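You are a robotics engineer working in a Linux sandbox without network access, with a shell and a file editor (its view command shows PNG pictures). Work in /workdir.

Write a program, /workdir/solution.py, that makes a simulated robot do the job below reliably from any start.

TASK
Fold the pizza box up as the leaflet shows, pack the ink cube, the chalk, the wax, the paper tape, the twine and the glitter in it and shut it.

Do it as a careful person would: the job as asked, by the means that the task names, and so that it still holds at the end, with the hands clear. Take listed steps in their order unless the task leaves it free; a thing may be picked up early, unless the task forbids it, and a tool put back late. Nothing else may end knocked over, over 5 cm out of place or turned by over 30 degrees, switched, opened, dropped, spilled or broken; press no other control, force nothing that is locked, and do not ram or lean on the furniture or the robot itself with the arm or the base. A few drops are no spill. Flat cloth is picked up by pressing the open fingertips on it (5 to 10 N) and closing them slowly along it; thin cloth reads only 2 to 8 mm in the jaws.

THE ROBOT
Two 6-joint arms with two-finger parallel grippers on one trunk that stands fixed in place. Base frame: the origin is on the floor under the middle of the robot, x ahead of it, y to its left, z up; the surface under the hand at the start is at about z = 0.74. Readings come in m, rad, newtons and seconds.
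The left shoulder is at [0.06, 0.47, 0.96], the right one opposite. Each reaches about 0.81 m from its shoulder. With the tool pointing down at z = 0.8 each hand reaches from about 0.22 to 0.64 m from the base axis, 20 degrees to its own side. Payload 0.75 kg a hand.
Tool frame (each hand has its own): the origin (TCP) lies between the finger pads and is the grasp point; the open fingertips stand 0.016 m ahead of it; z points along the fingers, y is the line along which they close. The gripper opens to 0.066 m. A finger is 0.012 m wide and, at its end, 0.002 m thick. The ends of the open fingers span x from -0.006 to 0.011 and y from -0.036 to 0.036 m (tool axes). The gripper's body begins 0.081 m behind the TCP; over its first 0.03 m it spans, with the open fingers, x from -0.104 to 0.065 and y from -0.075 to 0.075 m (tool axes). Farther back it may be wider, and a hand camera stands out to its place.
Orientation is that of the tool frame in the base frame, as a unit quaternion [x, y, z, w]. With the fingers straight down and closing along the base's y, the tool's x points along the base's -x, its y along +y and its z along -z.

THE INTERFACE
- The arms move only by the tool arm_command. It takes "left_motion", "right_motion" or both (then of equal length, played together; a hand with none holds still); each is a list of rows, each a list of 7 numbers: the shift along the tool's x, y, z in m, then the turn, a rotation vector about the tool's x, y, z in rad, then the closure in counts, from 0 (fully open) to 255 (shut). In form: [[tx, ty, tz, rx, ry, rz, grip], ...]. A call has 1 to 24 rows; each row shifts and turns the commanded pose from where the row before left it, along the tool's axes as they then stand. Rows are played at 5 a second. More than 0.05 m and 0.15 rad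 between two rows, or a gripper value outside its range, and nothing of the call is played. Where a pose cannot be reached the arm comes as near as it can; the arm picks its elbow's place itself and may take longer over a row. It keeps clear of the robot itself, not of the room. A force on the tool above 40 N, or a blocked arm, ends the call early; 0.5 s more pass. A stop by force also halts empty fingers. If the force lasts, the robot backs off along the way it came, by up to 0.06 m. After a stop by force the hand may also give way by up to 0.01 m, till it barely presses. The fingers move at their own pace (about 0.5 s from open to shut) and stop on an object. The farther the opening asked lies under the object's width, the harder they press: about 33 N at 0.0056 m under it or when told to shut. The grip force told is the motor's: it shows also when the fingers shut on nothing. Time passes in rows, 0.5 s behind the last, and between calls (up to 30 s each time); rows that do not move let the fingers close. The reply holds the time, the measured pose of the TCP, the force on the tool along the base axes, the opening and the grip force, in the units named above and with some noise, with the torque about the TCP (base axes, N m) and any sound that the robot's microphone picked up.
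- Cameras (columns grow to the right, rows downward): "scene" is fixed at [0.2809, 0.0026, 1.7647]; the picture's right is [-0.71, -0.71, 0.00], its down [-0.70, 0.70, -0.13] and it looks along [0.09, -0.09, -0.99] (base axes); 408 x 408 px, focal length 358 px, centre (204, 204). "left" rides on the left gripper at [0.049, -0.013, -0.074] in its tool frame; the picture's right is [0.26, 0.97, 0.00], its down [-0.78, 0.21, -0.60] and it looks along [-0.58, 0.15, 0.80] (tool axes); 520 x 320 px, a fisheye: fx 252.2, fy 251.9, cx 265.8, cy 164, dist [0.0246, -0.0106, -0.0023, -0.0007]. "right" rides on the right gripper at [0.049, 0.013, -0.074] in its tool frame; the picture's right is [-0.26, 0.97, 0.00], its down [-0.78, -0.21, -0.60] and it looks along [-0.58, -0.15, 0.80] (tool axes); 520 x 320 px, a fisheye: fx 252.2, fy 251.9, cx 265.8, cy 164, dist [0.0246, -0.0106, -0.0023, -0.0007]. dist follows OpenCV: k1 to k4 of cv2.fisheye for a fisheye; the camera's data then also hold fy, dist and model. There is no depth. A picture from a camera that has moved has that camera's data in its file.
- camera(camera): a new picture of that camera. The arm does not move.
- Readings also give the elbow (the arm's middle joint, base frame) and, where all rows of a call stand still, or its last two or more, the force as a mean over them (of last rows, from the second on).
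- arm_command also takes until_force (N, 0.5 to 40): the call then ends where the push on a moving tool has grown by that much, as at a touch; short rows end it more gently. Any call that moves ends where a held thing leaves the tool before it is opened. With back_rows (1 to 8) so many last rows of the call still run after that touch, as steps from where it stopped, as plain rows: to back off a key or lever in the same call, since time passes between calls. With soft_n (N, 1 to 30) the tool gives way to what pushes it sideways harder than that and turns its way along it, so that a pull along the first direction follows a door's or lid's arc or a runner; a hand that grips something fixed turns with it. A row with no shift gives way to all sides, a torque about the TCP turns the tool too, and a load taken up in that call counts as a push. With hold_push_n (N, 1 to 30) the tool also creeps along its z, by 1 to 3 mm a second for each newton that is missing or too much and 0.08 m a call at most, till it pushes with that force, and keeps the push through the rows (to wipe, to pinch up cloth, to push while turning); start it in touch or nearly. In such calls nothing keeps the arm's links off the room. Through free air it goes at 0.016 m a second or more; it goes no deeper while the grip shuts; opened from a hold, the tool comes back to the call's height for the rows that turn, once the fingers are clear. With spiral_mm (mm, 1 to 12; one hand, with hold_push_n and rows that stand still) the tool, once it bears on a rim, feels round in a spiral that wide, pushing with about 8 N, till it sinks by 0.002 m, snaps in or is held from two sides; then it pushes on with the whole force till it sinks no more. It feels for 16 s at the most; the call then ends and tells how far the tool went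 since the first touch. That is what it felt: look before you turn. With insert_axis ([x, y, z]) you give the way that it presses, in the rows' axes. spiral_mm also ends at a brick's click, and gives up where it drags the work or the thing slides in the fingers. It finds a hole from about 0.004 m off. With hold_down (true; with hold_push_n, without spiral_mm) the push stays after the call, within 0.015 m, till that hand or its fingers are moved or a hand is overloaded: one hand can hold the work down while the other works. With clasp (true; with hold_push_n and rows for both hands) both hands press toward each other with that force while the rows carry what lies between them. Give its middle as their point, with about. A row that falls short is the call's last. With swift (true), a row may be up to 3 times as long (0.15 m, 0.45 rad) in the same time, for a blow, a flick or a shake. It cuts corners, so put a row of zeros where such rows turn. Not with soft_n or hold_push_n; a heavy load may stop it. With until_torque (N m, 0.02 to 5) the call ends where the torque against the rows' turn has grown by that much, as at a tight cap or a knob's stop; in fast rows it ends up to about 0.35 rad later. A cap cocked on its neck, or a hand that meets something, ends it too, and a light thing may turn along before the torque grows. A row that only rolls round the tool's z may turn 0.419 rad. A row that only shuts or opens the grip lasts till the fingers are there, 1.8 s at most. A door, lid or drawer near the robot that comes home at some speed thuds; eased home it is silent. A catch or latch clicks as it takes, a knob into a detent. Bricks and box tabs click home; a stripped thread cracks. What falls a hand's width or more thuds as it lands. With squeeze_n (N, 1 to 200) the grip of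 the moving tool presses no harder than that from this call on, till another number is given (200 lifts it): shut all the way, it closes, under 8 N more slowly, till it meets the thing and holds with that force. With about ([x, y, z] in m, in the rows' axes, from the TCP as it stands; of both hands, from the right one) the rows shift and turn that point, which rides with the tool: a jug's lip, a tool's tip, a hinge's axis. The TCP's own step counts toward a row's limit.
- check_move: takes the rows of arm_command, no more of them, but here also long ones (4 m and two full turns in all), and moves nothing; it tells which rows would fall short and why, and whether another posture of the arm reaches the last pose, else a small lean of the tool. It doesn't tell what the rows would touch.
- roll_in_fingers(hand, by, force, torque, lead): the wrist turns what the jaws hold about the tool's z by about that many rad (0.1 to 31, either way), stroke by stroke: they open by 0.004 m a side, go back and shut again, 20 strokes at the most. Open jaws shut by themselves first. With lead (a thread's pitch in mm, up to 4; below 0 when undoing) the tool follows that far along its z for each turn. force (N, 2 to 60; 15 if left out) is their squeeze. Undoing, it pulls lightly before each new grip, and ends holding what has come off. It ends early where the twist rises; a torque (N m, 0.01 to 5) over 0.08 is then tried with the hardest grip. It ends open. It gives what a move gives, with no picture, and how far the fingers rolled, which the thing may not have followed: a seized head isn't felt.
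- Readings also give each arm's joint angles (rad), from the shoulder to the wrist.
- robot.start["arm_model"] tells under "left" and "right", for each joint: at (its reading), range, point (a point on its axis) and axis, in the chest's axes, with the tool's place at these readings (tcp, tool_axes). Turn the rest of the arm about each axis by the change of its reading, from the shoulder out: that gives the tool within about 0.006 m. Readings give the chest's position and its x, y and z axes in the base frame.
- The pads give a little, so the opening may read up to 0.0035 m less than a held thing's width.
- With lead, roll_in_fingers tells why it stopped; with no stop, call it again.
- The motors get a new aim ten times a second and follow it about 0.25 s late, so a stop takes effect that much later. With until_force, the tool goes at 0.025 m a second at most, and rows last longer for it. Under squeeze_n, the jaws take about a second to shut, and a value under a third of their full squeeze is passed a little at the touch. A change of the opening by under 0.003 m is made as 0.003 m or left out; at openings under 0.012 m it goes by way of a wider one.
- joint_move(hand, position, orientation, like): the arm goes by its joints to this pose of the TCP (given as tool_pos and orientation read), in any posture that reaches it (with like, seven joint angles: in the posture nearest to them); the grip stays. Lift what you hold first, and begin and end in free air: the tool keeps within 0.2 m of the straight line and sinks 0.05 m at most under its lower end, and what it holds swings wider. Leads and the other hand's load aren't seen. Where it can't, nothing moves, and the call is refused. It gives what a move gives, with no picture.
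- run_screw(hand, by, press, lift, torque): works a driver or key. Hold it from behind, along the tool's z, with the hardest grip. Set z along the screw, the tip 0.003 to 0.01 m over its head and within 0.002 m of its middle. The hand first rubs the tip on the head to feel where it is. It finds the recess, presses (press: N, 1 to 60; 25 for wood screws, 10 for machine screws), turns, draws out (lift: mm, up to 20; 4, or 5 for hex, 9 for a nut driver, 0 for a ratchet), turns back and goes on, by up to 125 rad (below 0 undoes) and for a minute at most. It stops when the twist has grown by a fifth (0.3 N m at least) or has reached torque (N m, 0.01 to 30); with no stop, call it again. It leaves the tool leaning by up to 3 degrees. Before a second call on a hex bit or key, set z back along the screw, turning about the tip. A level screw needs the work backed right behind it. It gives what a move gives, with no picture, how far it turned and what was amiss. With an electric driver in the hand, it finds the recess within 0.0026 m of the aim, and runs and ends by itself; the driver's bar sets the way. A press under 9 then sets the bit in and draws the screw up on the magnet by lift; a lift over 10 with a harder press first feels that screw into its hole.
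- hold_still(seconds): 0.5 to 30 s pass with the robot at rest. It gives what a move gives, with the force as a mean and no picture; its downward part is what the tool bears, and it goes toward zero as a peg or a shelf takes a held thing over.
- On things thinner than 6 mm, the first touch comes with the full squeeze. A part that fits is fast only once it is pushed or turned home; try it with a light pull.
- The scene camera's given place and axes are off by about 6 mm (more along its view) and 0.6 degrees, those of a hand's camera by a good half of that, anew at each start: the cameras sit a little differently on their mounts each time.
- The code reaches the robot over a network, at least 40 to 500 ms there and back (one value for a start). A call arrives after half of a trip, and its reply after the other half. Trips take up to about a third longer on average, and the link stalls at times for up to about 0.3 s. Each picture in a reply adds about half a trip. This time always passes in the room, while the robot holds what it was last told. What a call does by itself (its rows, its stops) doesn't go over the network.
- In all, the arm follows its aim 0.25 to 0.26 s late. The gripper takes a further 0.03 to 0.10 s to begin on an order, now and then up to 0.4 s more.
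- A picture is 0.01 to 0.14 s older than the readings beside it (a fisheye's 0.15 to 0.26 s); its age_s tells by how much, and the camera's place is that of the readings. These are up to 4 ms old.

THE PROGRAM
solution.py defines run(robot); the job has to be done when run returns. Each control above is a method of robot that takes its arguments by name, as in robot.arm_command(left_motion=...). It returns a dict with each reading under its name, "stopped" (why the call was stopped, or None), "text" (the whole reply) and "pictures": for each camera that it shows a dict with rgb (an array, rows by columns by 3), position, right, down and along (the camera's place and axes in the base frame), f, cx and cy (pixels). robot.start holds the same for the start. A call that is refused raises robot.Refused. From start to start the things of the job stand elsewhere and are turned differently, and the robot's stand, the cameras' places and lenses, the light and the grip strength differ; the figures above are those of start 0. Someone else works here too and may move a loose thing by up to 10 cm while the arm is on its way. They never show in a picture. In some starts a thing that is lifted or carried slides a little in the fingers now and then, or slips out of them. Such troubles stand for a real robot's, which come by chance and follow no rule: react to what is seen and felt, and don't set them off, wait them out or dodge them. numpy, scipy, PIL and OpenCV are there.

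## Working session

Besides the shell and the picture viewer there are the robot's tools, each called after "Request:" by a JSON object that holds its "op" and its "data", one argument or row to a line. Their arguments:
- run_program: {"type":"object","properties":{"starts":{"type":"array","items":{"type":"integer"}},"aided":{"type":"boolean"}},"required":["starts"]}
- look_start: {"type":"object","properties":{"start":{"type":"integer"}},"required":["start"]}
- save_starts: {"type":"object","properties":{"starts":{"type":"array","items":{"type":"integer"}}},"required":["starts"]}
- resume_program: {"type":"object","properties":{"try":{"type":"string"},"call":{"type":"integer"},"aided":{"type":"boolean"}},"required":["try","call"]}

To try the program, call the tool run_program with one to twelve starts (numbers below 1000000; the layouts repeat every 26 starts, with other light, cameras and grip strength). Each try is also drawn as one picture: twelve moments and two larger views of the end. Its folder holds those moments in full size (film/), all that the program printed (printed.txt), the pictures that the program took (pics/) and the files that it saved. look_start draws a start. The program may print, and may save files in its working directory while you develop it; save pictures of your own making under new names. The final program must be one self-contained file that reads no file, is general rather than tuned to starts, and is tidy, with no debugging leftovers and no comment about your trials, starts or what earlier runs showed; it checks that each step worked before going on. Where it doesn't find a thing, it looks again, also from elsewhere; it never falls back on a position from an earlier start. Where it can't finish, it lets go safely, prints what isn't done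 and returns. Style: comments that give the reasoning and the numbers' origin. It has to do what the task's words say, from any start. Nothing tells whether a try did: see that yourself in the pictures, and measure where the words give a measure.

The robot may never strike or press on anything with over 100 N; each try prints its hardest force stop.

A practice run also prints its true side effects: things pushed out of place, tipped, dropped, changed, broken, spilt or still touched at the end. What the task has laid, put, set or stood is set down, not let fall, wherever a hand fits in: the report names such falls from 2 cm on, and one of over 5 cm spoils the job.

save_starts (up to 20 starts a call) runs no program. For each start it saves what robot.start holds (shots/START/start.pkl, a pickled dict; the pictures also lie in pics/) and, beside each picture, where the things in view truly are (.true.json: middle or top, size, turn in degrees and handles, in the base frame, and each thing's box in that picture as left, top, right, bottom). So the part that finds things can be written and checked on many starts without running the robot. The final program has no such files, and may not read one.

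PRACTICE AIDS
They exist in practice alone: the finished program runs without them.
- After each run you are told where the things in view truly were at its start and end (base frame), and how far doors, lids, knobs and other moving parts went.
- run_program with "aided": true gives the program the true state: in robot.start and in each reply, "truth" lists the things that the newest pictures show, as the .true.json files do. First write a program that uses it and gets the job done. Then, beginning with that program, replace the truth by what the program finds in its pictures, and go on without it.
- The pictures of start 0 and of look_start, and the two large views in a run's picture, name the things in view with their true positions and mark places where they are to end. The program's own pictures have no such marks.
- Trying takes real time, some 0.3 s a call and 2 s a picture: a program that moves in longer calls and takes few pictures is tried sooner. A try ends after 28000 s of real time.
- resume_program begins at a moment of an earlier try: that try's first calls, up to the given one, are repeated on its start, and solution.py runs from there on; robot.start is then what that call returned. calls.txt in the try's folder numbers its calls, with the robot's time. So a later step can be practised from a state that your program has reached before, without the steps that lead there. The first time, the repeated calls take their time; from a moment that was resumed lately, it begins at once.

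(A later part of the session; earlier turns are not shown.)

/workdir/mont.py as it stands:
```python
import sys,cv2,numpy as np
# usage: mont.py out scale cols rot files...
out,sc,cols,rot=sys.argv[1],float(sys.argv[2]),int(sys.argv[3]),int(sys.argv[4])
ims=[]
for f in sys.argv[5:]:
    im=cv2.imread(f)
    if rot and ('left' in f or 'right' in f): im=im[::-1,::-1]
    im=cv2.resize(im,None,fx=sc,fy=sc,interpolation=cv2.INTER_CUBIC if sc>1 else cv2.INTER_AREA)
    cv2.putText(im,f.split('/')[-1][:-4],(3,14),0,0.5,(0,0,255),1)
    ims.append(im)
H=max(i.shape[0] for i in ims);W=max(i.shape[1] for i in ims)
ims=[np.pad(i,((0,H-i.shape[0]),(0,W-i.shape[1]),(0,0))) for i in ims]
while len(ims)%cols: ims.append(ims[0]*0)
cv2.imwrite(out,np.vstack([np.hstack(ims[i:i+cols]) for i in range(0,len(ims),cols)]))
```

Request:
{"op": "run_program", "data": {
  "starts": [74,75,76,77,78,79,80,81,82,83,84,85]
}}

```text
start 74: the program ran to its end; ended at 1534 s after 655 calls; force stops 0; side effects: none; picture: runs/118_start74/film.png
truly, at the start (base frame, m): pizza box middle [0.342, 0.054, 0.741], turned -104.0 degrees; ink cube middle [0.278, 0.313, 0.757], turned -98.0 degrees; pizza box inside top [0.343, 0.053, 0.743], turned -104.0 degrees; chalk middle [0.353, 0.309, 0.757], turned -93.0 degrees; wax middle [0.428, 0.305, 0.757], turned -88.0 degrees; paper tape middle [0.491, -0.282, 0.757], turned 57.0 degrees; twine middle [0.425, -0.247, 0.757], turned 62.0 degrees; glitter middle [0.359, -0.211, 0.757], turned 67.0 degrees; pizza box right side middle [0.316, -0.049, 0.741], turned to 0.0 degrees (shut 90.0, open 0.0); pizza box left side middle [0.367, 0.157, 0.741], turned to 0.0 degrees (shut 90.0, open 0.0); pizza box right front ear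 middle [0.229, -0.028, 0.741], turned to 0.0 degrees (shut 90.0, open 0.0); first narrow board middle [0.353, 0.309, 0.744], turned -93.0 degrees; pizza box left front ear middle [0.279, 0.178, 0.741], turned to 0.0 degrees (shut 90.0, open 0.0); pizza box right back ear middle [0.402, -0.07, 0.741], turned to 0.0 degrees (shut 90.0, open 0.0); pizza box left back ear middle [0.452, 0.136, 0.741], turned to 0.0 degrees (shut 90.0, open 0.0); pizza box front wall middle [0.255, 0.075, 0.741], turned to -0.0 degrees (shut 90.0, open 0.0)
truly, at the end (base frame, m): pizza box middle [0.309, 0.002, 0.741], turned -94.0 degrees; ink cube middle [0.292, 0.051, 0.752], turned -93.0 degrees; pizza box inside top [0.311, 0.002, 0.743], turned -94.0 degrees; wax middle [0.286, 0.003, 0.752], turned -94.0 degrees; paper tape middle [0.286, -0.047, 0.752], turned 51.0 degrees; twine middle [0.341, -0.05, 0.752], turned 71.0 degrees; glitter middle [0.344, 0.001, 0.752], turned 63.0 degrees; first narrow board middle [0.353, 0.309, 0.744], turned -93.0 degrees; second narrow board middle [0.424, -0.246, 0.744], turned 62.0 degrees
truly, parts that move: pizza box right side turns from 90 (shut) to 0 (open) degrees: 0 at the start, 0 to 146.7 on the way, 89.1 at the end; pizza box left side turns from 90 (shut) to 0 (open) degrees: 0 at the start, 0 to 147.9 on the way, 90.1 at the end; pizza box right front ear turns from 90 (shut) to 0 (open) degrees: 0 at the start, -28.3 to 151.1 on the way, 89.5 at the end; pizza box left front ear turns from 90 (shut) to 0 (open) degrees: 0 at the start, -33.5 to 150.9 on the way, 89.5 at the end; pizza box right back ear turns from 90 (shut) to 0 (open) degrees: 0 at the start, -28.2 to 151.4 on the way, 84.9 at the end; pizza box left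 back ear turns from 90 (shut) to 0 (open) degrees: 0 at the start, -33.4 to 151.3 on the way, 89.3 at the end; pizza box front wall turns from 90 (shut) to 0 (open) degrees: -0 at the start, -0.1 to 91.2 on the way, 89.2 at the end; pizza box wall top turns from 90 (shut) to 0 (open) degrees: -0 at the start, -0.2 to 97.3 on the way, 91.4 at the end
raise the front wall: not as it should be yet
roll the front wall over and lock it: the hands have no room for it
The box is folded, packed and shut.

start 75: the program ran to its end; ended at 1319 s after 586 calls; force stops 0; side effects: none; picture: runs/118_start75/film.png
truly, at the start (base frame, m): pizza box middle [0.365, -0.168, 0.741], turned -73.0 degrees; ink cube middle [0.388, 0.154, 0.757], turned -88.0 degrees; pizza box inside top [0.367, -0.167, 0.743], turned -73.0 degrees; chalk middle [0.463, 0.163, 0.757], turned -83.0 degrees; wax middle [0.537, 0.172, 0.757], turned -78.0 degrees; paper tape middle [0.55, -0.351, 0.757], turned 100.0 degrees; twine middle [0.478, -0.371, 0.757], turned 105.0 degrees; glitter middle [0.406, -0.391, 0.757], turned 110.0 degrees; pizza box right side middle [0.397, -0.269, 0.741], turned to 0.0 degrees (shut 90.0, open 0.0); pizza box right front ear middle [0.311, -0.296, 0.741], turned to 0.0 degrees (shut 90.0, open 0.0); pizza box front wall middle [0.28, -0.194, 0.741], turned to -0.0 degrees (shut 90.0, open 0.0); pizza box wall top middle [0.258, -0.201, 0.741], turned to -0.0 degrees (shut 90.0, open 0.0); pizza box inner wall middle [0.237, -0.208, 0.741], turned to 0.0 degrees (shut 90.0, open 0.0); pizza box left back ear middle [0.417, -0.041, 0.741], turned to 0.0 degrees (shut 90.0, open 0.0); pizza box left side middle [0.333, -0.066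, 0.741], turned to 0.0 degrees (shut 90.0, open 0.0); pizza box right back ear middle [0.481, -0.243, 0.741], turned to 0.0 degrees (shut 90.0, open 0.0)
truly, at the end (base frame, m): pizza box middle [0.317, -0.007, 0.741], turned -95.0 degrees; ink cube middle [0.302, 0.043, 0.752], turned -95.0 degrees; pizza box inside top [0.318, -0.007, 0.743], turned -95.0 degrees; wax middle [0.297, -0.007, 0.752], turned -94.0 degrees; paper tape middle [0.291, -0.053, 0.752], turned 97.0 degrees; twine middle [0.348, -0.059, 0.752], turned 116.0 degrees; second narrow board middle [0.478, -0.371, 0.744], turned 105.0 degrees; yellow gift box middle [0.57, 0.668, 0.774], turned -81.0 degrees; first narrow board middle [0.462, 0.163, 0.744], turned -83.0 degrees
truly, parts that move: pizza box right side turns from 90 (shut) to 0 (open) degrees: 0 at the start, 0 to 145.9 on the way, 89.2 at the end; pizza box right front ear turns from 90 (shut) to 0 (open) degrees: 0 at the start, -27.6 to 151.7 on the way, 89.5 at the end; pizza box front wall turns from 90 (shut) to 0 (open) degrees: -0 at the start, -0.1 to 91.2 on the way, 89.2 at the end; pizza box wall top turns from 90 (shut) to 0 (open) degrees: -0 at the start, -0 to 97.3 on the way, 91.3 at the end; pizza box inner wall turns from 90 (shut) to 0 (open) degrees: 0 at the start, 0 to 117.8 on the way, 87.6 at the end; pizza box left back ear turns from 90 (shut) to 0 (open) degrees: 0 at the start, -29 to 151.9 on the way, 89.4 at the end; pizza box left side turns from 90 (shut) to 0 (open) degrees: 0 at the start, 0 to 146.9 on the way, 91.9 at the end; pizza box right back ear turns from 90 (shut) to 0 (open) degrees: 0 at the start, -27.5 to 151.4 on the way, 85.3 at the end
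The box is folded, packed and shut.

start 76: the program ran to its end; ended at 1442 s after 604 calls; force stops 0; side effects: none; picture: runs/118_start76/film.png
truly, at the start (base frame, m): pizza box middle [0.344, -0.001, 0.741], turned -80.0 degrees; ink cube middle [0.311, 0.259, 0.757], turned -112.0 degrees; pizza box inside top [0.345, -0.001, 0.743], turned -80.0 degrees; chalk middle [0.383, 0.237, 0.757], turned -107.0 degrees; wax middle [0.455, 0.216, 0.757], turned -102.0 degrees; paper tape middle [0.379, -0.249, 0.757], turned -112.0 degrees; twine middle [0.451, -0.271, 0.757], turned -107.0 degrees; glitter middle [0.522, -0.292, 0.757], turned -102.0 degrees; pizza box left side middle [0.325, 0.104, 0.741], turned to 0.0 degrees (shut 90.0, open 0.0); second narrow board middle [0.451, -0.271, 0.744], turned -107.0 degrees; pizza box right side middle [0.362, -0.105, 0.741], turned to 0.0 degrees (shut 90.0, open 0.0); pizza box left back ear middle [0.411, 0.119, 0.741], turned to 0.0 degrees (shut 90.0, open 0.0); pizza box right front ear middle [0.274, -0.121, 0.741], turned to 0.0 degrees (shut 90.0, open 0.0); pizza box left front ear middle [0.236, 0.087, 0.741], turned to 0.0 degrees (shut 90.0, open 0.0); pizza box right back ear middle [0.449, -0.09, 0.741], turned to 0.0 degrees (shut 90.0, open 0.0); first narrow board middle [0.383, 0.237, 0.744], turned -107.0 degrees
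truly, at the end (base frame, m): pizza box middle [0.341, -0.013, 0.741], turned -94.0 degrees; ink cube middle [0.321, 0.039, 0.752], turned -94.0 degrees; pizza box inside top [0.343, -0.013, 0.743], turned -94.0 degrees; chalk middle [0.377, 0.036, 0.752], turned 177.0 degrees; wax middle [0.32, -0.009, 0.752], turned -92.0 degrees; paper tape middle [0.315, -0.059, 0.752], turned -109.0 degrees; twine middle [0.372, -0.065, 0.752], turned -95.0 degrees; glitter middle [0.376, -0.015, 0.752], turned -104.0 degrees; first narrow board middle [0.383, 0.237, 0.744], turned -107.0 degrees; second narrow board middle [0.451, -0.27, 0.744], turned -107.0 degrees; yellow gift box middle [0.57, 0.768, 0.774], turned -81.0 degrees
truly, parts that move: pizza box left side turns from 90 (shut) to 0 (open) degrees: 0 at the start, 0 to 150.2 on the way, 89.7 at the end; pizza box right side turns from 90 (shut) to 0 (open) degrees: 0 at the start, 0 to 146.9 on the way, 89.7 at the end; pizza box left back ear turns from 90 (shut) to 0 (open) degrees: 0 at the start, -42.7 to 151.9 on the way, 89.8 at the end; pizza box right front ear turns from 90 (shut) to 0 (open) degrees: 0 at the start, -29.4 to 152.7 on the way, 89.5 at the end; pizza box left front ear turns from 90 (shut) to 0 (open) degrees: 0 at the start, -42.8 to 151.5 on the way, 89.5 at the end; pizza box right back ear turns from 90 (shut) to 0 (open) degrees: 0 at the start, -29.3 to 152.1 on the way, 89.3 at the end; pizza box front wall turns from 90 (shut) to 0 (open) degrees: -0 at the start, -0.1 to 91 on the way, 89.2 at the end; pizza box right lid wing turns from 90 (shut) to 0 (open) degrees: 0 at the start, 0 to 168.9 on the way, 96.2 at the end
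pack the chalk: stopped in row 7 (left hand): the held thing left the tool
The box is folded, packed and shut.

start 77: the program ran to its end; ended at 1513 s after 648 calls; force stops 0; side effects: none; picture: runs/118_start77/film.png
truly, at the start (base frame, m): pizza box middle [0.349, -0.035, 0.741], turned -75.0 degrees; ink cube middle [0.396, 0.194, 0.757], turned 9.0 degrees; pizza box inside top [0.351, -0.034, 0.743], turned -75.0 degrees; chalk middle [0.378, 0.266, 0.757], turned 14.0 degrees; wax middle [0.359, 0.339, 0.757], turned 19.0 degrees; paper tape middle [0.456, -0.362, 0.757], turned -35.0 degrees; twine middle [0.493, -0.297, 0.757], turned -30.0 degrees; glitter middle [0.531, -0.232, 0.757], turned -25.0 degrees; pizza box right side middle [0.376, -0.137, 0.741], turned to 0.0 degrees (shut 90.0, open 0.0); pizza box left side middle [0.322, 0.068, 0.741], turned to 0.0 degrees (shut 90.0, open 0.0); pizza box right front ear middle [0.289, -0.16, 0.741], turned to 0.0 degrees (shut 90.0, open 0.0); pizza box left back ear middle [0.408, 0.09, 0.741], turned to 0.0 degrees (shut 90.0, open 0.0); pizza box right back ear middle [0.461, -0.115, 0.741], turned to 0.0 degrees (shut 90.0, open 0.0); first narrow board middle [0.378, 0.266, 0.744], turned 14.0 degrees; pizza box left front ear middle [0.236, 0.045, 0.741], turned to 0.0 degrees (shut 90.0, open 0.0); second narrow board middle [0.493, -0.297, 0.744], turned -30.0 degrees
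truly, at the end (base frame, m): pizza box middle [0.302, -0.001, 0.741], turned -102.0 degrees; ink cube middle [0.292, 0.054, 0.752], turned -13.0 degrees; pizza box inside top [0.303, -0.001, 0.743], turned -102.0 degrees; wax middle [0.287, 0.004, 0.752], turned -12.0 degrees; paper tape middle [0.27, -0.042, 0.752], turned -32.0 degrees; twine middle [0.33, -0.057, 0.752], turned -30.0 degrees; first narrow board middle [0.377, 0.268, 0.744], turned 14.0 degrees; second narrow board middle [0.494, -0.297, 0.744], turned -30.0 degrees
truly, parts that move: pizza box right side turns from 90 (shut) to 0 (open) degrees: 0 at the start, 0 to 148.4 on the way, 89.4 at the end; pizza box left side turns from 90 (shut) to 0 (open) degrees: 0 at the start, 0 to 147.2 on the way, 89.8 at the end; pizza box right front ear turns from 90 (shut) to 0 (open) degrees: 0 at the start, -35.7 to 149.9 on the way, 89.5 at the end; pizza box left back ear turns from 90 (shut) to 0 (open) degrees: 0 at the start, -30.5 to 151.6 on the way, 85.4 at the end; pizza box right back ear turns from 90 (shut) to 0 (open) degrees: 0 at the start, -35.7 to 151.5 on the way, 89.3 at the end; pizza box left front ear turns from 90 (shut) to 0 (open) degrees: 0 at the start, -30.6 to 152.2 on the way, 89.5 at the end; pizza box front wall turns from 90 (shut) to 0 (open) degrees: -0 at the start, -0.2 to 91.1 on the way, 89.2 at the end; pizza box wall top turns from 90 (shut) to 0 (open) degrees: -0 at the start, -0.2 to 98.1 on the way, 91.3 at the end
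raise the front wall: not as it should be yet
The box is folded, packed and shut.

start 78: the program ran to its end; ended at 1373 s after 564 calls; force stops 0; side effects: none; picture: runs/118_start78/film.png
truly, at the start (base frame, m): pizza box middle [0.36, -0.014, 0.741], turned -94.0 degrees; ink cube middle [0.562, 0.25, 0.757], turned 103.0 degrees; pizza box inside top [0.361, -0.014, 0.743], turned -94.0 degrees; chalk middle [0.491, 0.227, 0.757], turned 108.0 degrees; wax middle [0.42, 0.203, 0.757], turned 113.0 degrees; paper tape middle [0.437, -0.245, 0.757], turned 116.0 degrees; twine middle [0.372, -0.283, 0.757], turned 121.0 degrees; glitter middle [0.308, -0.321, 0.757], turned 126.0 degrees; second narrow board middle [0.372, -0.283, 0.744], turned 121.0 degrees; pizza box right side middle [0.353, -0.12, 0.741], turned to 0.0 degrees (shut 90.0, open 0.0); pizza box right back ear middle [0.441, -0.125, 0.741], turned to 0.0 degrees (shut 90.0, open 0.0); pizza box right front ear middle [0.263, -0.114, 0.741], turned to 0.0 degrees (shut 90.0, open 0.0); pizza box left front ear middle [0.277, 0.097, 0.741], turned to 0.0 degrees (shut 90.0, open 0.0); pizza box left side middle [0.366, 0.092, 0.741], turned to 0.0 degrees (shut 90.0, open 0.0); pizza box right lid wing middle [0.528, -0.121, 0.741], turned to 0.0 degrees (shut 90.0, open 0.0); pizza box left back ear middle [0.454, 0.086, 0.741], turned to 0.0 degrees (shut 90.0, open 0.0)
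truly, at the end (base frame, m): pizza box middle [0.353, -0.014, 0.741], turned -93.0 degrees; ink cube middle [0.337, 0.04, 0.752], turned 87.0 degrees; pizza box inside top [0.355, -0.014, 0.743], turned -93.0 degrees; wax middle [0.33, -0.009, 0.752], turned 88.0 degrees; paper tape middle [0.325, -0.062, 0.752], turned 126.0 degrees; twine middle [0.389, -0.066, 0.752], turned 135.0 degrees; glitter middle [0.39, -0.014, 0.752], turned 125.0 degrees; second narrow board middle [0.368, -0.278, 0.744], turned 122.0 degrees; first narrow board middle [0.489, 0.226, 0.744], turned 108.0 degrees; pizza box right side middle [0.349, -0.1, 0.761], turned to 89.7 degrees (shut 90.0, open 0.0)
truly, parts that move: pizza box right side turns from 90 (shut) to 0 (open) degrees: 0 at the start, 0 to 148.2 on the way, 89.7 at the end; pizza box right back ear turns from 90 (shut) to 0 (open) degrees: 0 at the start, -34.7 to 151.1 on the way, 89.3 at the end; pizza box right front ear turns from 90 (shut) to 0 (open) degrees: 0 at the start, -34.7 to 150.6 on the way, 89.5 at the end; pizza box left front ear turns from 90 (shut) to 0 (open) degrees: 0 at the start, -27.9 to 150.9 on the way, 89.5 at the end; pizza box left side turns from 90 (shut) to 0 (open) degrees: 0 at the start, 0 to 146.5 on the way, 90 at the end; pizza box right lid wing turns from 90 (shut) to 0 (open) degrees: 0 at the start, 0 to 169.9 on the way, 96.1 at the end; pizza box left back ear turns from 90 (shut) to 0 (open) degrees: 0 at the start, -27.9 to 151.6 on the way, 89.5 at the end; pizza box back wall turns from 90 (shut) to 0 (open) degrees: -0 at the start, -0.6 to 90.6 on the way, 86.9 at the end
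The box is folded, packed and shut.

start 79: the program ran to its end; ended at 1322 s after 604 calls; force stops 0; side effects: none; picture: runs/118_start79/film.png
truly, at the start (base frame, m): pizza box middle [0.375, 0.051, 0.741], turned -72.0 degrees; ink cube middle [0.592, 0.293, 0.757], turned 79.0 degrees; pizza box inside top [0.377, 0.052, 0.743], turned -72.0 degrees; chalk middle [0.518, 0.301, 0.757], turned 84.0 degrees; wax middle [0.443, 0.309, 0.757], turned 89.0 degrees; paper tape middle [0.57, -0.145, 0.757], turned 166.0 degrees; twine middle [0.558, -0.219, 0.757], turned 171.0 degrees; glitter middle [0.546, -0.293, 0.757], turned 176.0 degrees; pizza box right front ear middle [0.324, -0.078, 0.741], turned to 0.0 degrees (shut 90.0, open 0.0); pizza box right side middle [0.409, -0.05, 0.741], turned to 0.0 degrees (shut 90.0, open 0.0); pizza box front wall middle [0.291, 0.023, 0.741], turned to -0.0 degrees (shut 90.0, open 0.0); pizza box wall top middle [0.269, 0.016, 0.741], turned to -0.0 degrees (shut 90.0, open 0.0); pizza box inner wall middle [0.248, 0.009, 0.741], turned to 0.0 degrees (shut 90.0, open 0.0); pizza box right back ear middle [0.492, -0.022, 0.741], turned to 0.0 degrees (shut 90.0, open 0.0); pizza box left side middle [0.342, 0.152, 0.741], turned to 0.0 degrees (shut 90.0, open 0.0); pizza box left front ear middle [0.257, 0.123, 0.741], turned to 0.0 degrees (shut 90.0, open 0.0)
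truly, at the end (base frame, m): pizza box middle [0.294, -0.013, 0.741], turned -76.0 degrees; pizza box inside top [0.296, -0.013, 0.743], turned -76.0 degrees; first narrow board middle [0.518, 0.301, 0.744], turned 84.0 degrees
truly, parts that move: pizza box right front ear turns from 90 (shut) to 0 (open) degrees: 0 at the start, -20.1 to 152.7 on the way, 89.5 at the end; pizza box right side turns from 90 (shut) to 0 (open) degrees: 0 at the start, 0 to 143.2 on the way, 91 at the end; pizza box front wall turns from 90 (shut) to 0 (open) degrees: -0 at the start, -0 to 91.1 on the way, 89.2 at the end; pizza box wall top turns from 90 (shut) to 0 (open) degrees: -0 at the start, -0.1 to 98 on the way, 92.3 at the end; pizza box inner wall turns from 90 (shut) to 0 (open) degrees: 0 at the start, -0.2 to 113.2 on the way, 86.7 at the end; pizza box right back ear turns from 90 (shut) to 0 (open) degrees: 0 at the start, -20 to 150.7 on the way, 89.3 at the end; pizza box left side turns from 90 (shut) to 0 (open) degrees: 0 at the start, 0 to 150.5 on the way, 89.7 at the end; pizza box left front ear turns from 90 (shut) to 0 (open) degrees: 0 at the start, -43.9 to 151.4 on the way, 89.5 at the end
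The box is folded, packed and shut.

start 80: the program ran to its end; ended at 1274 s after 596 calls; force stops 0; side effects: none; picture: runs/118_start80/film.png
truly, at the start (base frame, m): pizza box middle [0.355, 0.036, 0.741], turned -97.0 degrees; ink cube middle [0.404, 0.263, 0.757], turned -72.0 degrees; pizza box inside top [0.356, 0.036, 0.743], turned -97.0 degrees; chalk middle [0.473, 0.292, 0.757], turned -67.0 degrees; wax middle [0.542, 0.321, 0.757], turned -62.0 degrees; paper tape middle [0.369, -0.174, 0.757], turned -164.0 degrees; twine middle [0.396, -0.244, 0.757], turned -159.0 degrees; glitter middle [0.424, -0.314, 0.757], turned -154.0 degrees; pizza box right side middle [0.341, -0.07, 0.741], turned to 0.0 degrees (shut 90.0, open 0.0); pizza box right back ear middle [0.429, -0.08, 0.741], turned to 0.0 degrees (shut 90.0, open 0.0); pizza box right front ear middle [0.252, -0.058, 0.741], turned to 0.0 degrees (shut 90.0, open 0.0); second narrow board middle [0.396, -0.244, 0.744], turned -159.0 degrees; pizza box back wall middle [0.443, 0.025, 0.741], turned to -0.0 degrees (shut 90.0, open 0.0); pizza box front wall middle [0.266, 0.047, 0.741], turned to -0.0 degrees (shut 90.0, open 0.0); pizza box wall top middle [0.244, 0.05, 0.741], turned to -0.0 degrees (shut 90.0, open 0.0); pizza box right lid wing middle [0.516, -0.082, 0.741], turned to 0.0 degrees (shut 90.0, open 0.0)
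truly, at the end (base frame, m): pizza box middle [0.343, -0.004, 0.741], turned -94.0 degrees; ink cube middle [0.325, 0.045, 0.752], turned -95.0 degrees; pizza box inside top [0.345, -0.004, 0.743], turned -94.0 degrees; wax middle [0.319, -0.005, 0.752], turned -96.0 degrees; paper tape middle [0.315, -0.051, 0.752], turned -170.0 degrees; twine middle [0.376, -0.056, 0.752], turned -148.0 degrees; glitter middle [0.377, -0.007, 0.752], turned -158.0 degrees; first narrow board middle [0.473, 0.292, 0.744], turned -67.0 degrees; second narrow board middle [0.396, -0.244, 0.744], turned -159.0 degrees
truly, parts that move: pizza box right side turns from 90 (shut) to 0 (open) degrees: 0 at the start, 0 to 148.8 on the way, 89.7 at the end; pizza box right back ear turns from 90 (shut) to 0 (open) degrees: 0 at the start, -37.4 to 150.8 on the way, 89.3 at the end; pizza box right front ear turns from 90 (shut) to 0 (open) degrees: 0 at the start, -37.5 to 151.9 on the way, 89.5 at the end; pizza box back wall turns from 90 (shut) to 0 (open) degrees: -0 at the start, -0.5 to 90.6 on the way, 86.9 at the end; pizza box front wall turns from 90 (shut) to 0 (open) degrees: -0 at the start, -0 to 91.1 on the way, 89.2 at the end; pizza box wall top turns from 90 (shut) to 0 (open) degrees: -0 at the start, -0 to 98.1 on the way, 91 at the end; pizza box right lid wing turns from 90 (shut) to 0 (open) degrees: 0 at the start, 0 to 164.1 on the way, 93.9 at the end; pizza box left front ear turns from 90 (shut) to 0 (open) degrees: 0 at the start, -27.9 to 151.3 on the way, 89.5 at the end
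The box is folded, packed and shut.

start 81: the program ran to its end; ended at 1316 s after 591 calls; force stops 0; side effects: none; picture: runs/118_start81/film.png
truly, at the start (base frame, m): pizza box middle [0.345, -0.082, 0.741], turned -96.0 degrees; ink cube middle [0.398, 0.275, 0.757], turned -148.0 degrees; pizza box inside top [0.347, -0.082, 0.743], turned -96.0 degrees; chalk middle [0.444, 0.215, 0.757], turned -143.0 degrees; wax middle [0.49, 0.155, 0.757], turned -138.0 degrees; paper tape middle [0.49, -0.285, 0.757], turned 105.0 degrees; twine middle [0.42, -0.311, 0.757], turned 110.0 degrees; glitter middle [0.349, -0.337, 0.757], turned 115.0 degrees; second narrow board middle [0.42, -0.311, 0.744], turned 110.0 degrees; pizza box right back ear middle [0.422, -0.196, 0.741], turned to 0.0 degrees (shut 90.0, open 0.0); pizza box right lid wing middle [0.509, -0.195, 0.741], turned to 0.0 degrees (shut 90.0, open 0.0); pizza box right side middle [0.334, -0.187, 0.741], turned to 0.0 degrees (shut 90.0, open 0.0); pizza box back wall middle [0.433, -0.091, 0.741], turned to -0.0 degrees (shut 90.0, open 0.0); pizza box lid middle [0.516, -0.099, 0.741], turned to 0.0 degrees (shut 90.0, open 0.0); pizza box right front ear middle [0.245, -0.178, 0.741], turned to 0.0 degrees (shut 90.0, open 0.0); pizza box lid flap middle [0.595, -0.107, 0.741], turned to 0.0 degrees (shut 90.0, open 0.0)
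truly, at the end (base frame, m): pizza box middle [0.33, -0.011, 0.741], turned -82.0 degrees; pizza box inside top [0.332, -0.011, 0.743], turned -82.0 degrees; second narrow board middle [0.42, -0.311, 0.744], turned 110.0 degrees; first narrow board middle [0.444, 0.215, 0.744], turned -143.0 degrees
truly, parts that move: pizza box right back ear turns from 90 (shut) to 0 (open) degrees: 0 at the start, -41.4 to 150.6 on the way, 89.3 at the end; pizza box right lid wing turns from 90 (shut) to 0 (open) degrees: 0 at the start, 0 to 167.4 on the way, 90.8 at the end; pizza box right side turns from 90 (shut) to 0 (open) degrees: 0 at the start, 0 to 149.8 on the way, 89.8 at the end; pizza box back wall turns from 90 (shut) to 0 (open) degrees: -0 at the start, -0.4 to 90.7 on the way, 86.9 at the end; pizza box lid turns from 90 (shut) to 0 (open) degrees: 0 at the start, -0.2 to 96 on the way, 96 at the end; pizza box right front ear turns from 90 (shut) to 0 (open) degrees: 0 at the start, -41.4 to 150.6 on the way, 89.5 at the end; pizza box lid flap turns from 90 (shut) to 0 (open) degrees: 0 at the start, 0 to 114.5 on the way, 83.4 at the end; pizza box left side turns from 90 (shut) to 0 (open) degrees: 0 at the start, 0 to 146.6 on the way, 89.7 at the end
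The box is folded, packed and shut.

start 82: the program ran to its end; ended at 1341 s after 587 calls; force stops 0; side effects: none; picture: runs/118_start82/film.png
truly, at the start (base frame, m): pizza box middle [0.375, 0.039, 0.741], turned -100.0 degrees; ink cube middle [0.542, 0.255, 0.757], turned 54.0 degrees; pizza box inside top [0.377, 0.039, 0.743], turned -100.0 degrees; chalk middle [0.477, 0.293, 0.757], turned 59.0 degrees; wax middle [0.413, 0.332, 0.757], turned 64.0 degrees; paper tape middle [0.396, -0.166, 0.757], turned -111.0 degrees; twine middle [0.468, -0.186, 0.757], turned -106.0 degrees; glitter middle [0.54, -0.207, 0.757], turned -101.0 degrees; pizza box right side middle [0.357, -0.066, 0.741], turned to 0.0 degrees (shut 90.0, open 0.0); pizza box right front ear middle [0.269, -0.05, 0.741], turned to 0.0 degrees (shut 90.0, open 0.0); pizza box right back ear middle [0.444, -0.08, 0.741], turned to 0.0 degrees (shut 90.0, open 0.0); pizza box front wall middle [0.288, 0.054, 0.741], turned to -0.0 degrees (shut 90.0, open 0.0); pizza box wall top middle [0.265, 0.058, 0.741], turned to -0.0 degrees (shut 90.0, open 0.0); pizza box back wall middle [0.463, 0.024, 0.741], turned to -0.0 degrees (shut 90.0, open 0.0); pizza box inner wall middle [0.243, 0.062, 0.741], turned to 0.0 degrees (shut 90.0, open 0.0); second narrow board middle [0.468, -0.186, 0.744], turned -106.0 degrees
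truly, at the end (base frame, m): pizza box middle [0.321, -0.001, 0.741], turned -87.0 degrees; pizza box inside top [0.323, -0.001, 0.743], turned -87.0 degrees; first narrow board middle [0.476, 0.292, 0.744], turned 59.0 degrees; second narrow board middle [0.472, -0.18, 0.744], turned -107.0 degrees
truly, parts that move: pizza box right side turns from 90 (shut) to 0 (open) degrees: 0 at the start, 0 to 148.3 on the way, 89.7 at the end; pizza box right front ear turns from 90 (shut) to 0 (open) degrees: 0 at the start, -35.4 to 151.4 on the way, 89.5 at the end; pizza box right back ear turns from 90 (shut) to 0 (open) degrees: 0 at the start, -35.3 to 151.3 on the way, 89.3 at the end; pizza box front wall turns from 90 (shut) to 0 (open) degrees: -0 at the start, -0.3 to 91.6 on the way, 89.2 at the end; pizza box wall top turns from 90 (shut) to 0 (open) degrees: -0 at the start, -0 to 97.9 on the way, 91.6 at the end; pizza box back wall turns from 90 (shut) to 0 (open) degrees: -0 at the start, -0.4 to 90.6 on the way, 86.9 at the end; pizza box inner wall turns from 90 (shut) to 0 (open) degrees: 0 at the start, 0 to 113.2 on the way, 87.4 at the end; pizza box left front ear turns from 90 (shut) to 0 (open) degrees: 0 at the start, -27 to 150.6 on the way, 89.5 at the end
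The box is folded, packed and shut.

start 83: the program ran to its end; ended at 1771 s after 728 calls; force stops 0; side effects: none; picture: runs/118_start83/film.png
truly, at the start (base frame, m): pizza box middle [0.363, -0.042, 0.741], turned -59.0 degrees; ink cube middle [0.357, 0.234, 0.757], turned -58.0 degrees; pizza box inside top [0.364, -0.041, 0.743], turned -59.0 degrees; chalk middle [0.417, 0.28, 0.757], turned -53.0 degrees; wax middle [0.476, 0.325, 0.757], turned -48.0 degrees; paper tape middle [0.494, -0.257, 0.757], turned 99.0 degrees; twine middle [0.421, -0.275, 0.757], turned 104.0 degrees; glitter middle [0.349, -0.293, 0.757], turned 109.0 degrees; pizza box wall top middle [0.268, -0.1, 0.741], turned to -0.0 degrees (shut 90.0, open 0.0); pizza box front wall middle [0.287, -0.088, 0.741], turned to -0.0 degrees (shut 90.0, open 0.0); pizza box inner wall middle [0.249, -0.112, 0.741], turned to 0.0 degrees (shut 90.0, open 0.0); pizza box left side middle [0.308, 0.049, 0.741], turned to 0.0 degrees (shut 90.0, open 0.0); pizza box left front ear middle [0.231, 0.001, 0.741], turned to 0.0 degrees (shut 90.0, open 0.0); pizza box right front ear middle [0.341, -0.179, 0.741], turned to 0.0 degrees (shut 90.0, open 0.0); pizza box left back ear middle [0.383, 0.094, 0.741], turned to 0.0 degrees (shut 90.0, open 0.0); pizza box right side middle [0.418, -0.133, 0.741], turned to 0.0 degrees (shut 90.0, open 0.0)
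truly, at the end (base frame, m): pizza box middle [0.308, -0.115, 0.741], turned -71.0 degrees; ink cube middle [0.27, -0.066, 0.752], turned 17.0 degrees; pizza box inside top [0.309, -0.114, 0.743], turned -71.0 degrees; chalk middle [0.322, -0.054, 0.752], turned 18.0 degrees; wax middle [0.298, -0.004, 0.749], turned -82.0 degrees; paper tape middle [0.494, -0.257, 0.757], turned 99.0 degrees; twine middle [0.421, -0.275, 0.757], turned 104.0 degrees; glitter middle [0.349, -0.293, 0.757], turned 109.0 degrees; second narrow board middle [0.421, -0.275, 0.744], turned 104.0 degrees; first narrow board middle [0.417, 0.28, 0.744], turned -53.0 degrees; pizza box right front ear middle [0.265, -0.195, 0.761], turned to 89.5 degrees (shut 90.0, open 0.0); pizza box right side middle [0.335, -0.197, 0.761], turned to 88.9 degrees (shut 90.0, open 0.0); pizza box wall top middle [0.245, -0.136, 0.781], turned to 90.1 degrees (shut 90.0, open 0.0); pizza box right back ear middle [0.393, -0.154, 0.761], turned to 84.5 degrees (shut 90.0, open 0.0); pizza box front wall middle [0.242, -0.137, 0.761], turned to 89.2 degrees (shut 90.0, open 0.0); pizza box inner wall middle [0.249, -0.134, 0.761], turned to 88.8 degrees (shut 90.0, open 0.0)
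truly, parts that move: pizza box wall top turns from 90 (shut) to 0 (open) degrees: -0 at the start, -0 to 98.1 on the way, 90.1 at the end; pizza box front wall turns from 90 (shut) to 0 (open) degrees: -0 at the start, -0.1 to 91 on the way, 89.2 at the end; pizza box inner wall turns from 90 (shut) to 0 (open) degrees: 0 at the start, 0 to 109.7 on the way, 88.8 at the end; pizza box left side turns from 90 (shut) to 0 (open) degrees: 0 at the start, 0 to 146.6 on the way, 88.9 at the end; pizza box left front ear turns from 90 (shut) to 0 (open) degrees: 0 at the start, -28.1 to 151.2 on the way, 89.5 at the end; pizza box right front ear turns from 90 (shut) to 0 (open) degrees: 0 at the start, -29.4 to 151.2 on the way, 89.5 at the end; pizza box left back ear turns from 90 (shut) to 0 (open) degrees: 0 at the start, -28 to 151.8 on the way, 85.7 at the end; pizza box right side turns from 90 (shut) to 0 (open) degrees: 0 at the start, 0 to 146.9 on the way, 88.9 at the end
pack the ink cube: stopped in row 11 (left hand): the held thing left the tool
pack the wax: the box is not to be made out
pack the wax: it is not to be found
pack the wax: it is not to be found
pack the wax: it is not to be found
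pack the wax: it is not to be found
pack the wax: it is not to be found
Not done: pack the wax; pack the paper tape; pack the twine; pack the glitter; see that all is in the box; shut the lid

start 84: the program ran to its end; ended at 1533 s after 580 calls; force stops 0; side effects: none; picture: runs/118_start84/film.png
truly, at the start (base frame, m): pizza box middle [0.305, -0.106, 0.741], turned -68.0 degrees; ink cube middle [0.332, 0.176, 0.757], turned -70.0 degrees; pizza box inside top [0.307, -0.105, 0.743], turned -68.0 degrees; chalk middle [0.399, 0.207, 0.757], turned -65.0 degrees; wax middle [0.467, 0.239, 0.757], turned -60.0 degrees; paper tape middle [0.475, -0.417, 0.757], turned -29.0 degrees; twine middle [0.506, -0.349, 0.757], turned -24.0 degrees; glitter middle [0.536, -0.28, 0.757], turned -19.0 degrees; second narrow board middle [0.506, -0.349, 0.744], turned -24.0 degrees; pizza box right back ear middle [0.427, -0.17, 0.741], turned to 0.0 degrees (shut 90.0, open 0.0); pizza box right side middle [0.345, -0.204, 0.741], turned to 0.0 degrees (shut 90.0, open 0.0); pizza box right lid wing middle [0.503, -0.129, 0.741], turned to 0.0 degrees (shut 90.0, open 0.0); pizza box right front ear middle [0.262, -0.238, 0.741], turned to 0.0 degrees (shut 90.0, open 0.0); pizza box left side middle [0.265, -0.008, 0.741], turned to 0.0 degrees (shut 90.0, open 0.0); pizza box left back ear middle [0.346, 0.025, 0.741], turned to 0.0 degrees (shut 90.0, open 0.0); pizza box left front ear middle [0.182, -0.042, 0.741], turned to 0.0 degrees (shut 90.0, open 0.0)
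truly, at the end (base frame, m): pizza box middle [0.327, 0.005, 0.741], turned -88.0 degrees; pizza box inside top [0.329, 0.005, 0.743], turned -88.0 degrees; second narrow board middle [0.506, -0.349, 0.744], turned -24.0 degrees; first narrow board middle [0.399, 0.207, 0.744], turned -65.0 degrees; yellow gift box middle [0.57, 0.718, 0.774], turned -81.0 degrees
truly, parts that move: pizza box right back ear turns from 90 (shut) to 0 (open) degrees: 0 at the start, -38.4 to 151 on the way, 90 at the end; pizza box right side turns from 90 (shut) to 0 (open) degrees: 0 at the start, 0 to 149.1 on the way, 89 at the end; pizza box right lid wing turns from 90 (shut) to 0 (open) degrees: 0 at the start, 0 to 171.3 on the way, 90.3 at the end; pizza box right front ear turns from 90 (shut) to 0 (open) degrees: 0 at the start, -38.5 to 151.3 on the way, 89.5 at the end; pizza box left side turns from 90 (shut) to 0 (open) degrees: 0 at the start, 0 to 146.4 on the way, 89.8 at the end; pizza box left back ear turns from 90 (shut) to 0 (open) degrees: 0 at the start, -27.9 to 151.9 on the way, 89.3 at the end; pizza box left front ear turns from 90 (shut) to 0 (open) degrees: 0 at the start, -27.9 to 152.1 on the way, 89.5 at the end; pizza box back wall turns from 90 (shut) to 0 (open) degrees: -0 at the start, -0.3 to 90.6 on the way, 86.9 at the end
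The box is folded, packed and shut.

start 85: the program ran to its end; ended at 1648 s after 715 calls; force stops 0; side effects: none; picture: runs/118_start85/film.png
truly, at the start (base frame, m): pizza box middle [0.312, -0.066, 0.741], turned -53.0 degrees; ink cube middle [0.336, 0.292, 0.757], turned 167.0 degrees; pizza box inside top [0.313, -0.065, 0.743], turned -53.0 degrees; chalk middle [0.326, 0.217, 0.757], turned 172.0 degrees; wax middle [0.316, 0.143, 0.757], turned 177.0 degrees; paper tape middle [0.32, -0.4, 0.757], turned -37.0 degrees; twine middle [0.36, -0.337, 0.757], turned -32.0 degrees; glitter middle [0.401, -0.274, 0.757], turned -27.0 degrees; pizza box left back ear middle [0.319, 0.072, 0.741], turned to 0.0 degrees (shut 90.0, open 0.0); pizza box right front ear middle [0.304, -0.204, 0.741], turned to 0.0 degrees (shut 90.0, open 0.0); pizza box left lid wing middle [0.394, 0.116, 0.741], turned to 0.0 degrees (shut 90.0, open 0.0); pizza box right side middle [0.376, -0.15, 0.741], turned to 0.0 degrees (shut 90.0, open 0.0); pizza box back wall middle [0.383, -0.012, 0.741], turned to -0.0 degrees (shut 90.0, open 0.0); pizza box lid middle [0.45, 0.038, 0.741], turned to 0.0 degrees (shut 90.0, open 0.0); second narrow board middle [0.36, -0.337, 0.744], turned -32.0 degrees; pizza box left side middle [0.248, 0.019, 0.741], turned to 0.0 degrees (shut 90.0, open 0.0)
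truly, at the end (base frame, m): pizza box middle [0.332, -0.023, 0.741], turned -89.0 degrees; ink cube middle [0.309, 0.025, 0.752], turned -179.0 degrees; pizza box inside top [0.334, -0.023, 0.743], turned -89.0 degrees; wax middle [0.31, -0.023, 0.752], turned -179.0 degrees; paper tape middle [0.314, -0.072, 0.752], turned -23.0 degrees; twine middle [0.367, -0.072, 0.752], turned -16.0 degrees; glitter middle [0.369, -0.024, 0.752], turned 19.0 degrees; second narrow board middle [0.36, -0.337, 0.744], turned -32.0 degrees; first narrow board middle [0.326, 0.218, 0.744], turned 172.0 degrees; yellow gift box middle [0.57, 0.718, 0.774], turned -81.0 degrees; pizza box right side middle [0.333, -0.109, 0.761], turned to 89.7 degrees (shut 90.0, open 0.0)
truly, parts that move: pizza box left back ear turns from 90 (shut) to 0 (open) degrees: 0 at the start, -25.4 to 152.4 on the way, 89.3 at the end; pizza box right front ear turns from 90 (shut) to 0 (open) degrees: 0 at the start, -18.9 to 151.7 on the way, 89.5 at the end; pizza box left lid wing turns from 90 (shut) to 0 (open) degrees: 0 at the start, 0 to 166 on the way, 90.8 at the end; pizza box right side turns from 90 (shut) to 0 (open) degrees: 0 at the start, 0 to 142.8 on the way, 89.7 at the end; pizza box back wall turns from 90 (shut) to 0 (open) degrees: -0 at the start, -0.3 to 90.6 on the way, 87 at the end; pizza box lid turns from 90 (shut) to 0 (open) degrees: 0 at the start, -0.7 to 96.1 on the way, 96 at the end; pizza box left side turns from 90 (shut) to 0 (open) degrees: 0 at the start, 0 to 145.1 on the way, 88.7 at the end; pizza box right back ear turns from 90 (shut) to 0 (open) degrees: 0 at the start, -18.9 to 150.7 on the way, 89.3 at the end
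roll the front wall over and lock it: not as it should be yet
The box is folded, packed and shut.
```

View /workdir/runs/118_start83/film.png

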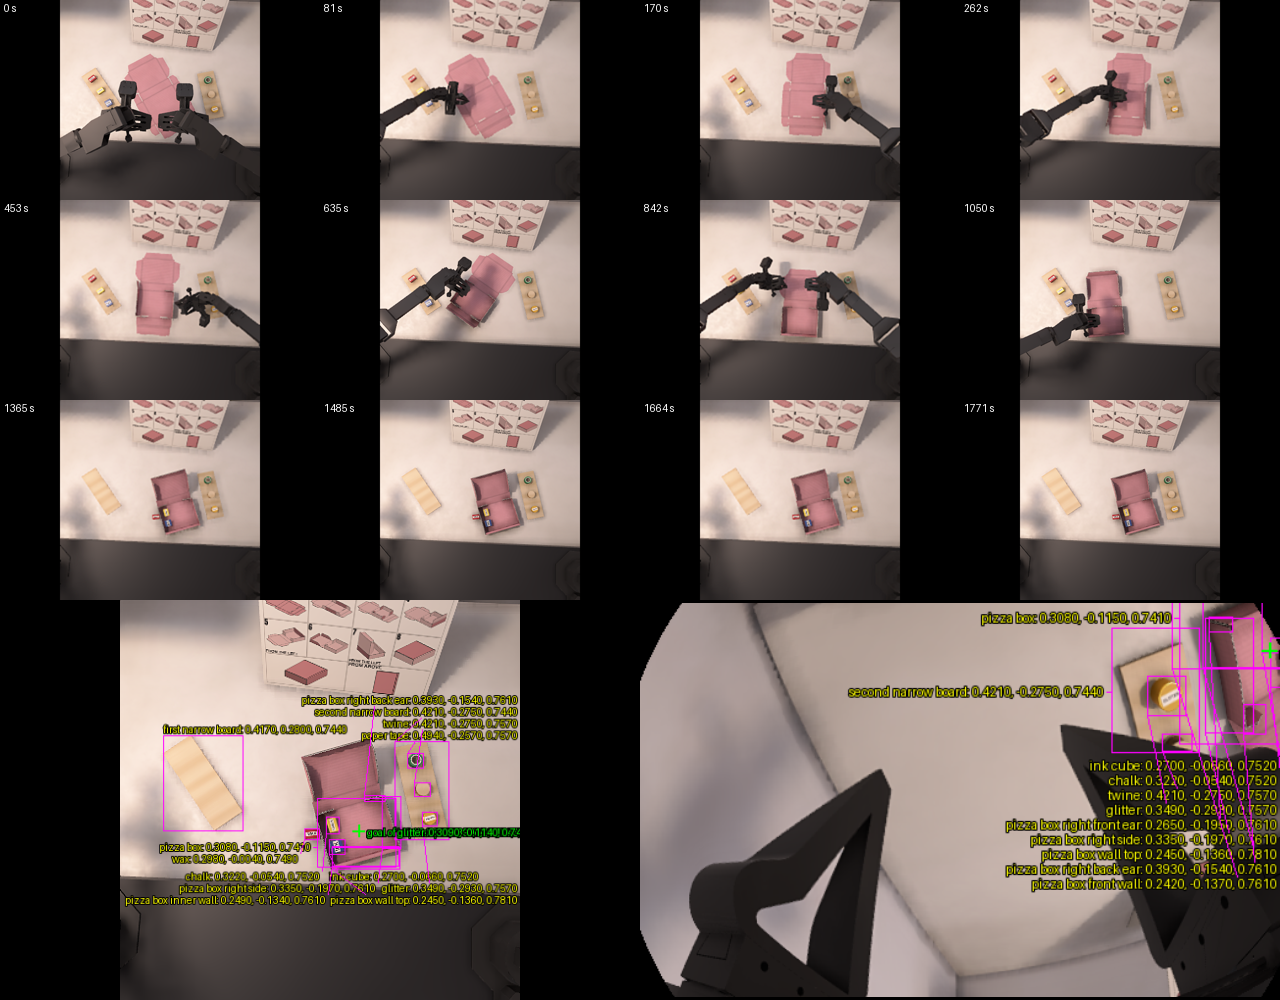

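```bash
cd /workdir; cp -r src src_118; cp solution.py solution_118.py; ls runs/118_start83/pics/*.png | sed 's/.*\///; s/.png//' | tail -110 | tr '\n' ' '
```

```text
421_scene 422_left 428_left 432_right 436_scene 437_left 453_left 460_left 466_scene 467_left 473_left 476_left 481_scene 482_right 489_right 495_scene 496_left 502_left 504_left 506_left 515_scene 518_left 521_left 523_left 527_left 532_left 533_left 535_left 537_left 541_left 547_left 548_left 551_left 553_left 558_left 568_scene 571_right 573_right 575_right 577_right 579_right 582_left 584_left 587_right 590_left 593_right 596_left 600_right 603_left 606_right 611_scene 613_right 615_right 617_right 619_right 621_right 624_left 626_left 629_right 632_left 635_right 638_left 641_right 645_left 648_right 653_scene 655_right 657_right 659_right 661_right 663_right 666_left 668_left 671_right 674_left 677_right 680_left 683_right 687_left 690_right 695_scene 697_right 699_right 701_right 703_right 705_right 708_left 710_left 713_right 716_left 719_right 722_left 725_right 728_left 732_right 737_scene 739_right 741_right 743_right 745_right 747_right 750_left 752_left 755_right 758_left 761_right 764_left 767_right 770_left 773_right 
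```

```bash
cd /workdir; P=runs/118_start83/pics; python3 mont.py v/83.png 1.0 3 0 $P/515_scene.png $P/547_left.png $P/548_left.png $P/551_left.png $P/553_left.png $P/558_left.png $P/568_scene.png $P/571_right.png $P/573_right.png $P/575_right.png $P/582_left.png $P/584_left.png; cat ./lg.sh; sed -n 505,535p runs/118_start83/calls.txt | tr '\n' ';'
```

```text
#!/bin/bash
# usage: lg.sh run [from-pattern [to-pattern]] : the log without the settled creases
awk -v a="${2:-.}" -v b="${3:-XXXX}" '$0~a{f=1} f&&$0~b{exit} f' runs/$1/log.txt | sed -E 's/((s|be|fe)[+-]=(8[0-9]|90)|(front|top|inner)=(8[6-9]|9[0-3]))(\/[0-9]+)? //g; s/\. / /g; s/\.\]/]/g; s/\[ +/[/g; s/([^ ]) +/\1 /g; s/^ +/ /' | cut -c1-190
505 1256.6 s arm_command;506 1256.8 s camera;507 1260.0 s arm_command;508 1260.2 s camera;509 1262.7 s arm_command;510 1266.3 s arm_command;511 1271.8 s arm_command;512 1272.8 s arm_command;513 1273.0 s camera;514 1275.7 s arm_command;515 1277.7 s arm_command;516 1279.9 s arm_command;517 1281.6 s arm_command;518 1283.2 s arm_command;519 1285.2 s arm_command;520 1286.5 s arm_command;521 1292.2 s arm_command;522 1294.1 s arm_command;523 1294.3 s camera;524 1300.6 s joint_move;525 1305.0 s arm_command;526 1305.3 s camera;527 1310.5 s arm_command;528 1310.7 s camera;529 1315.8 s arm_command;530 1316.0 s camera;531 1318.3 s arm_command;532 1318.6 s camera;533 1322.0 s arm_command;534 1322.2 s camera;535 1326.0 s arm_command;
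```

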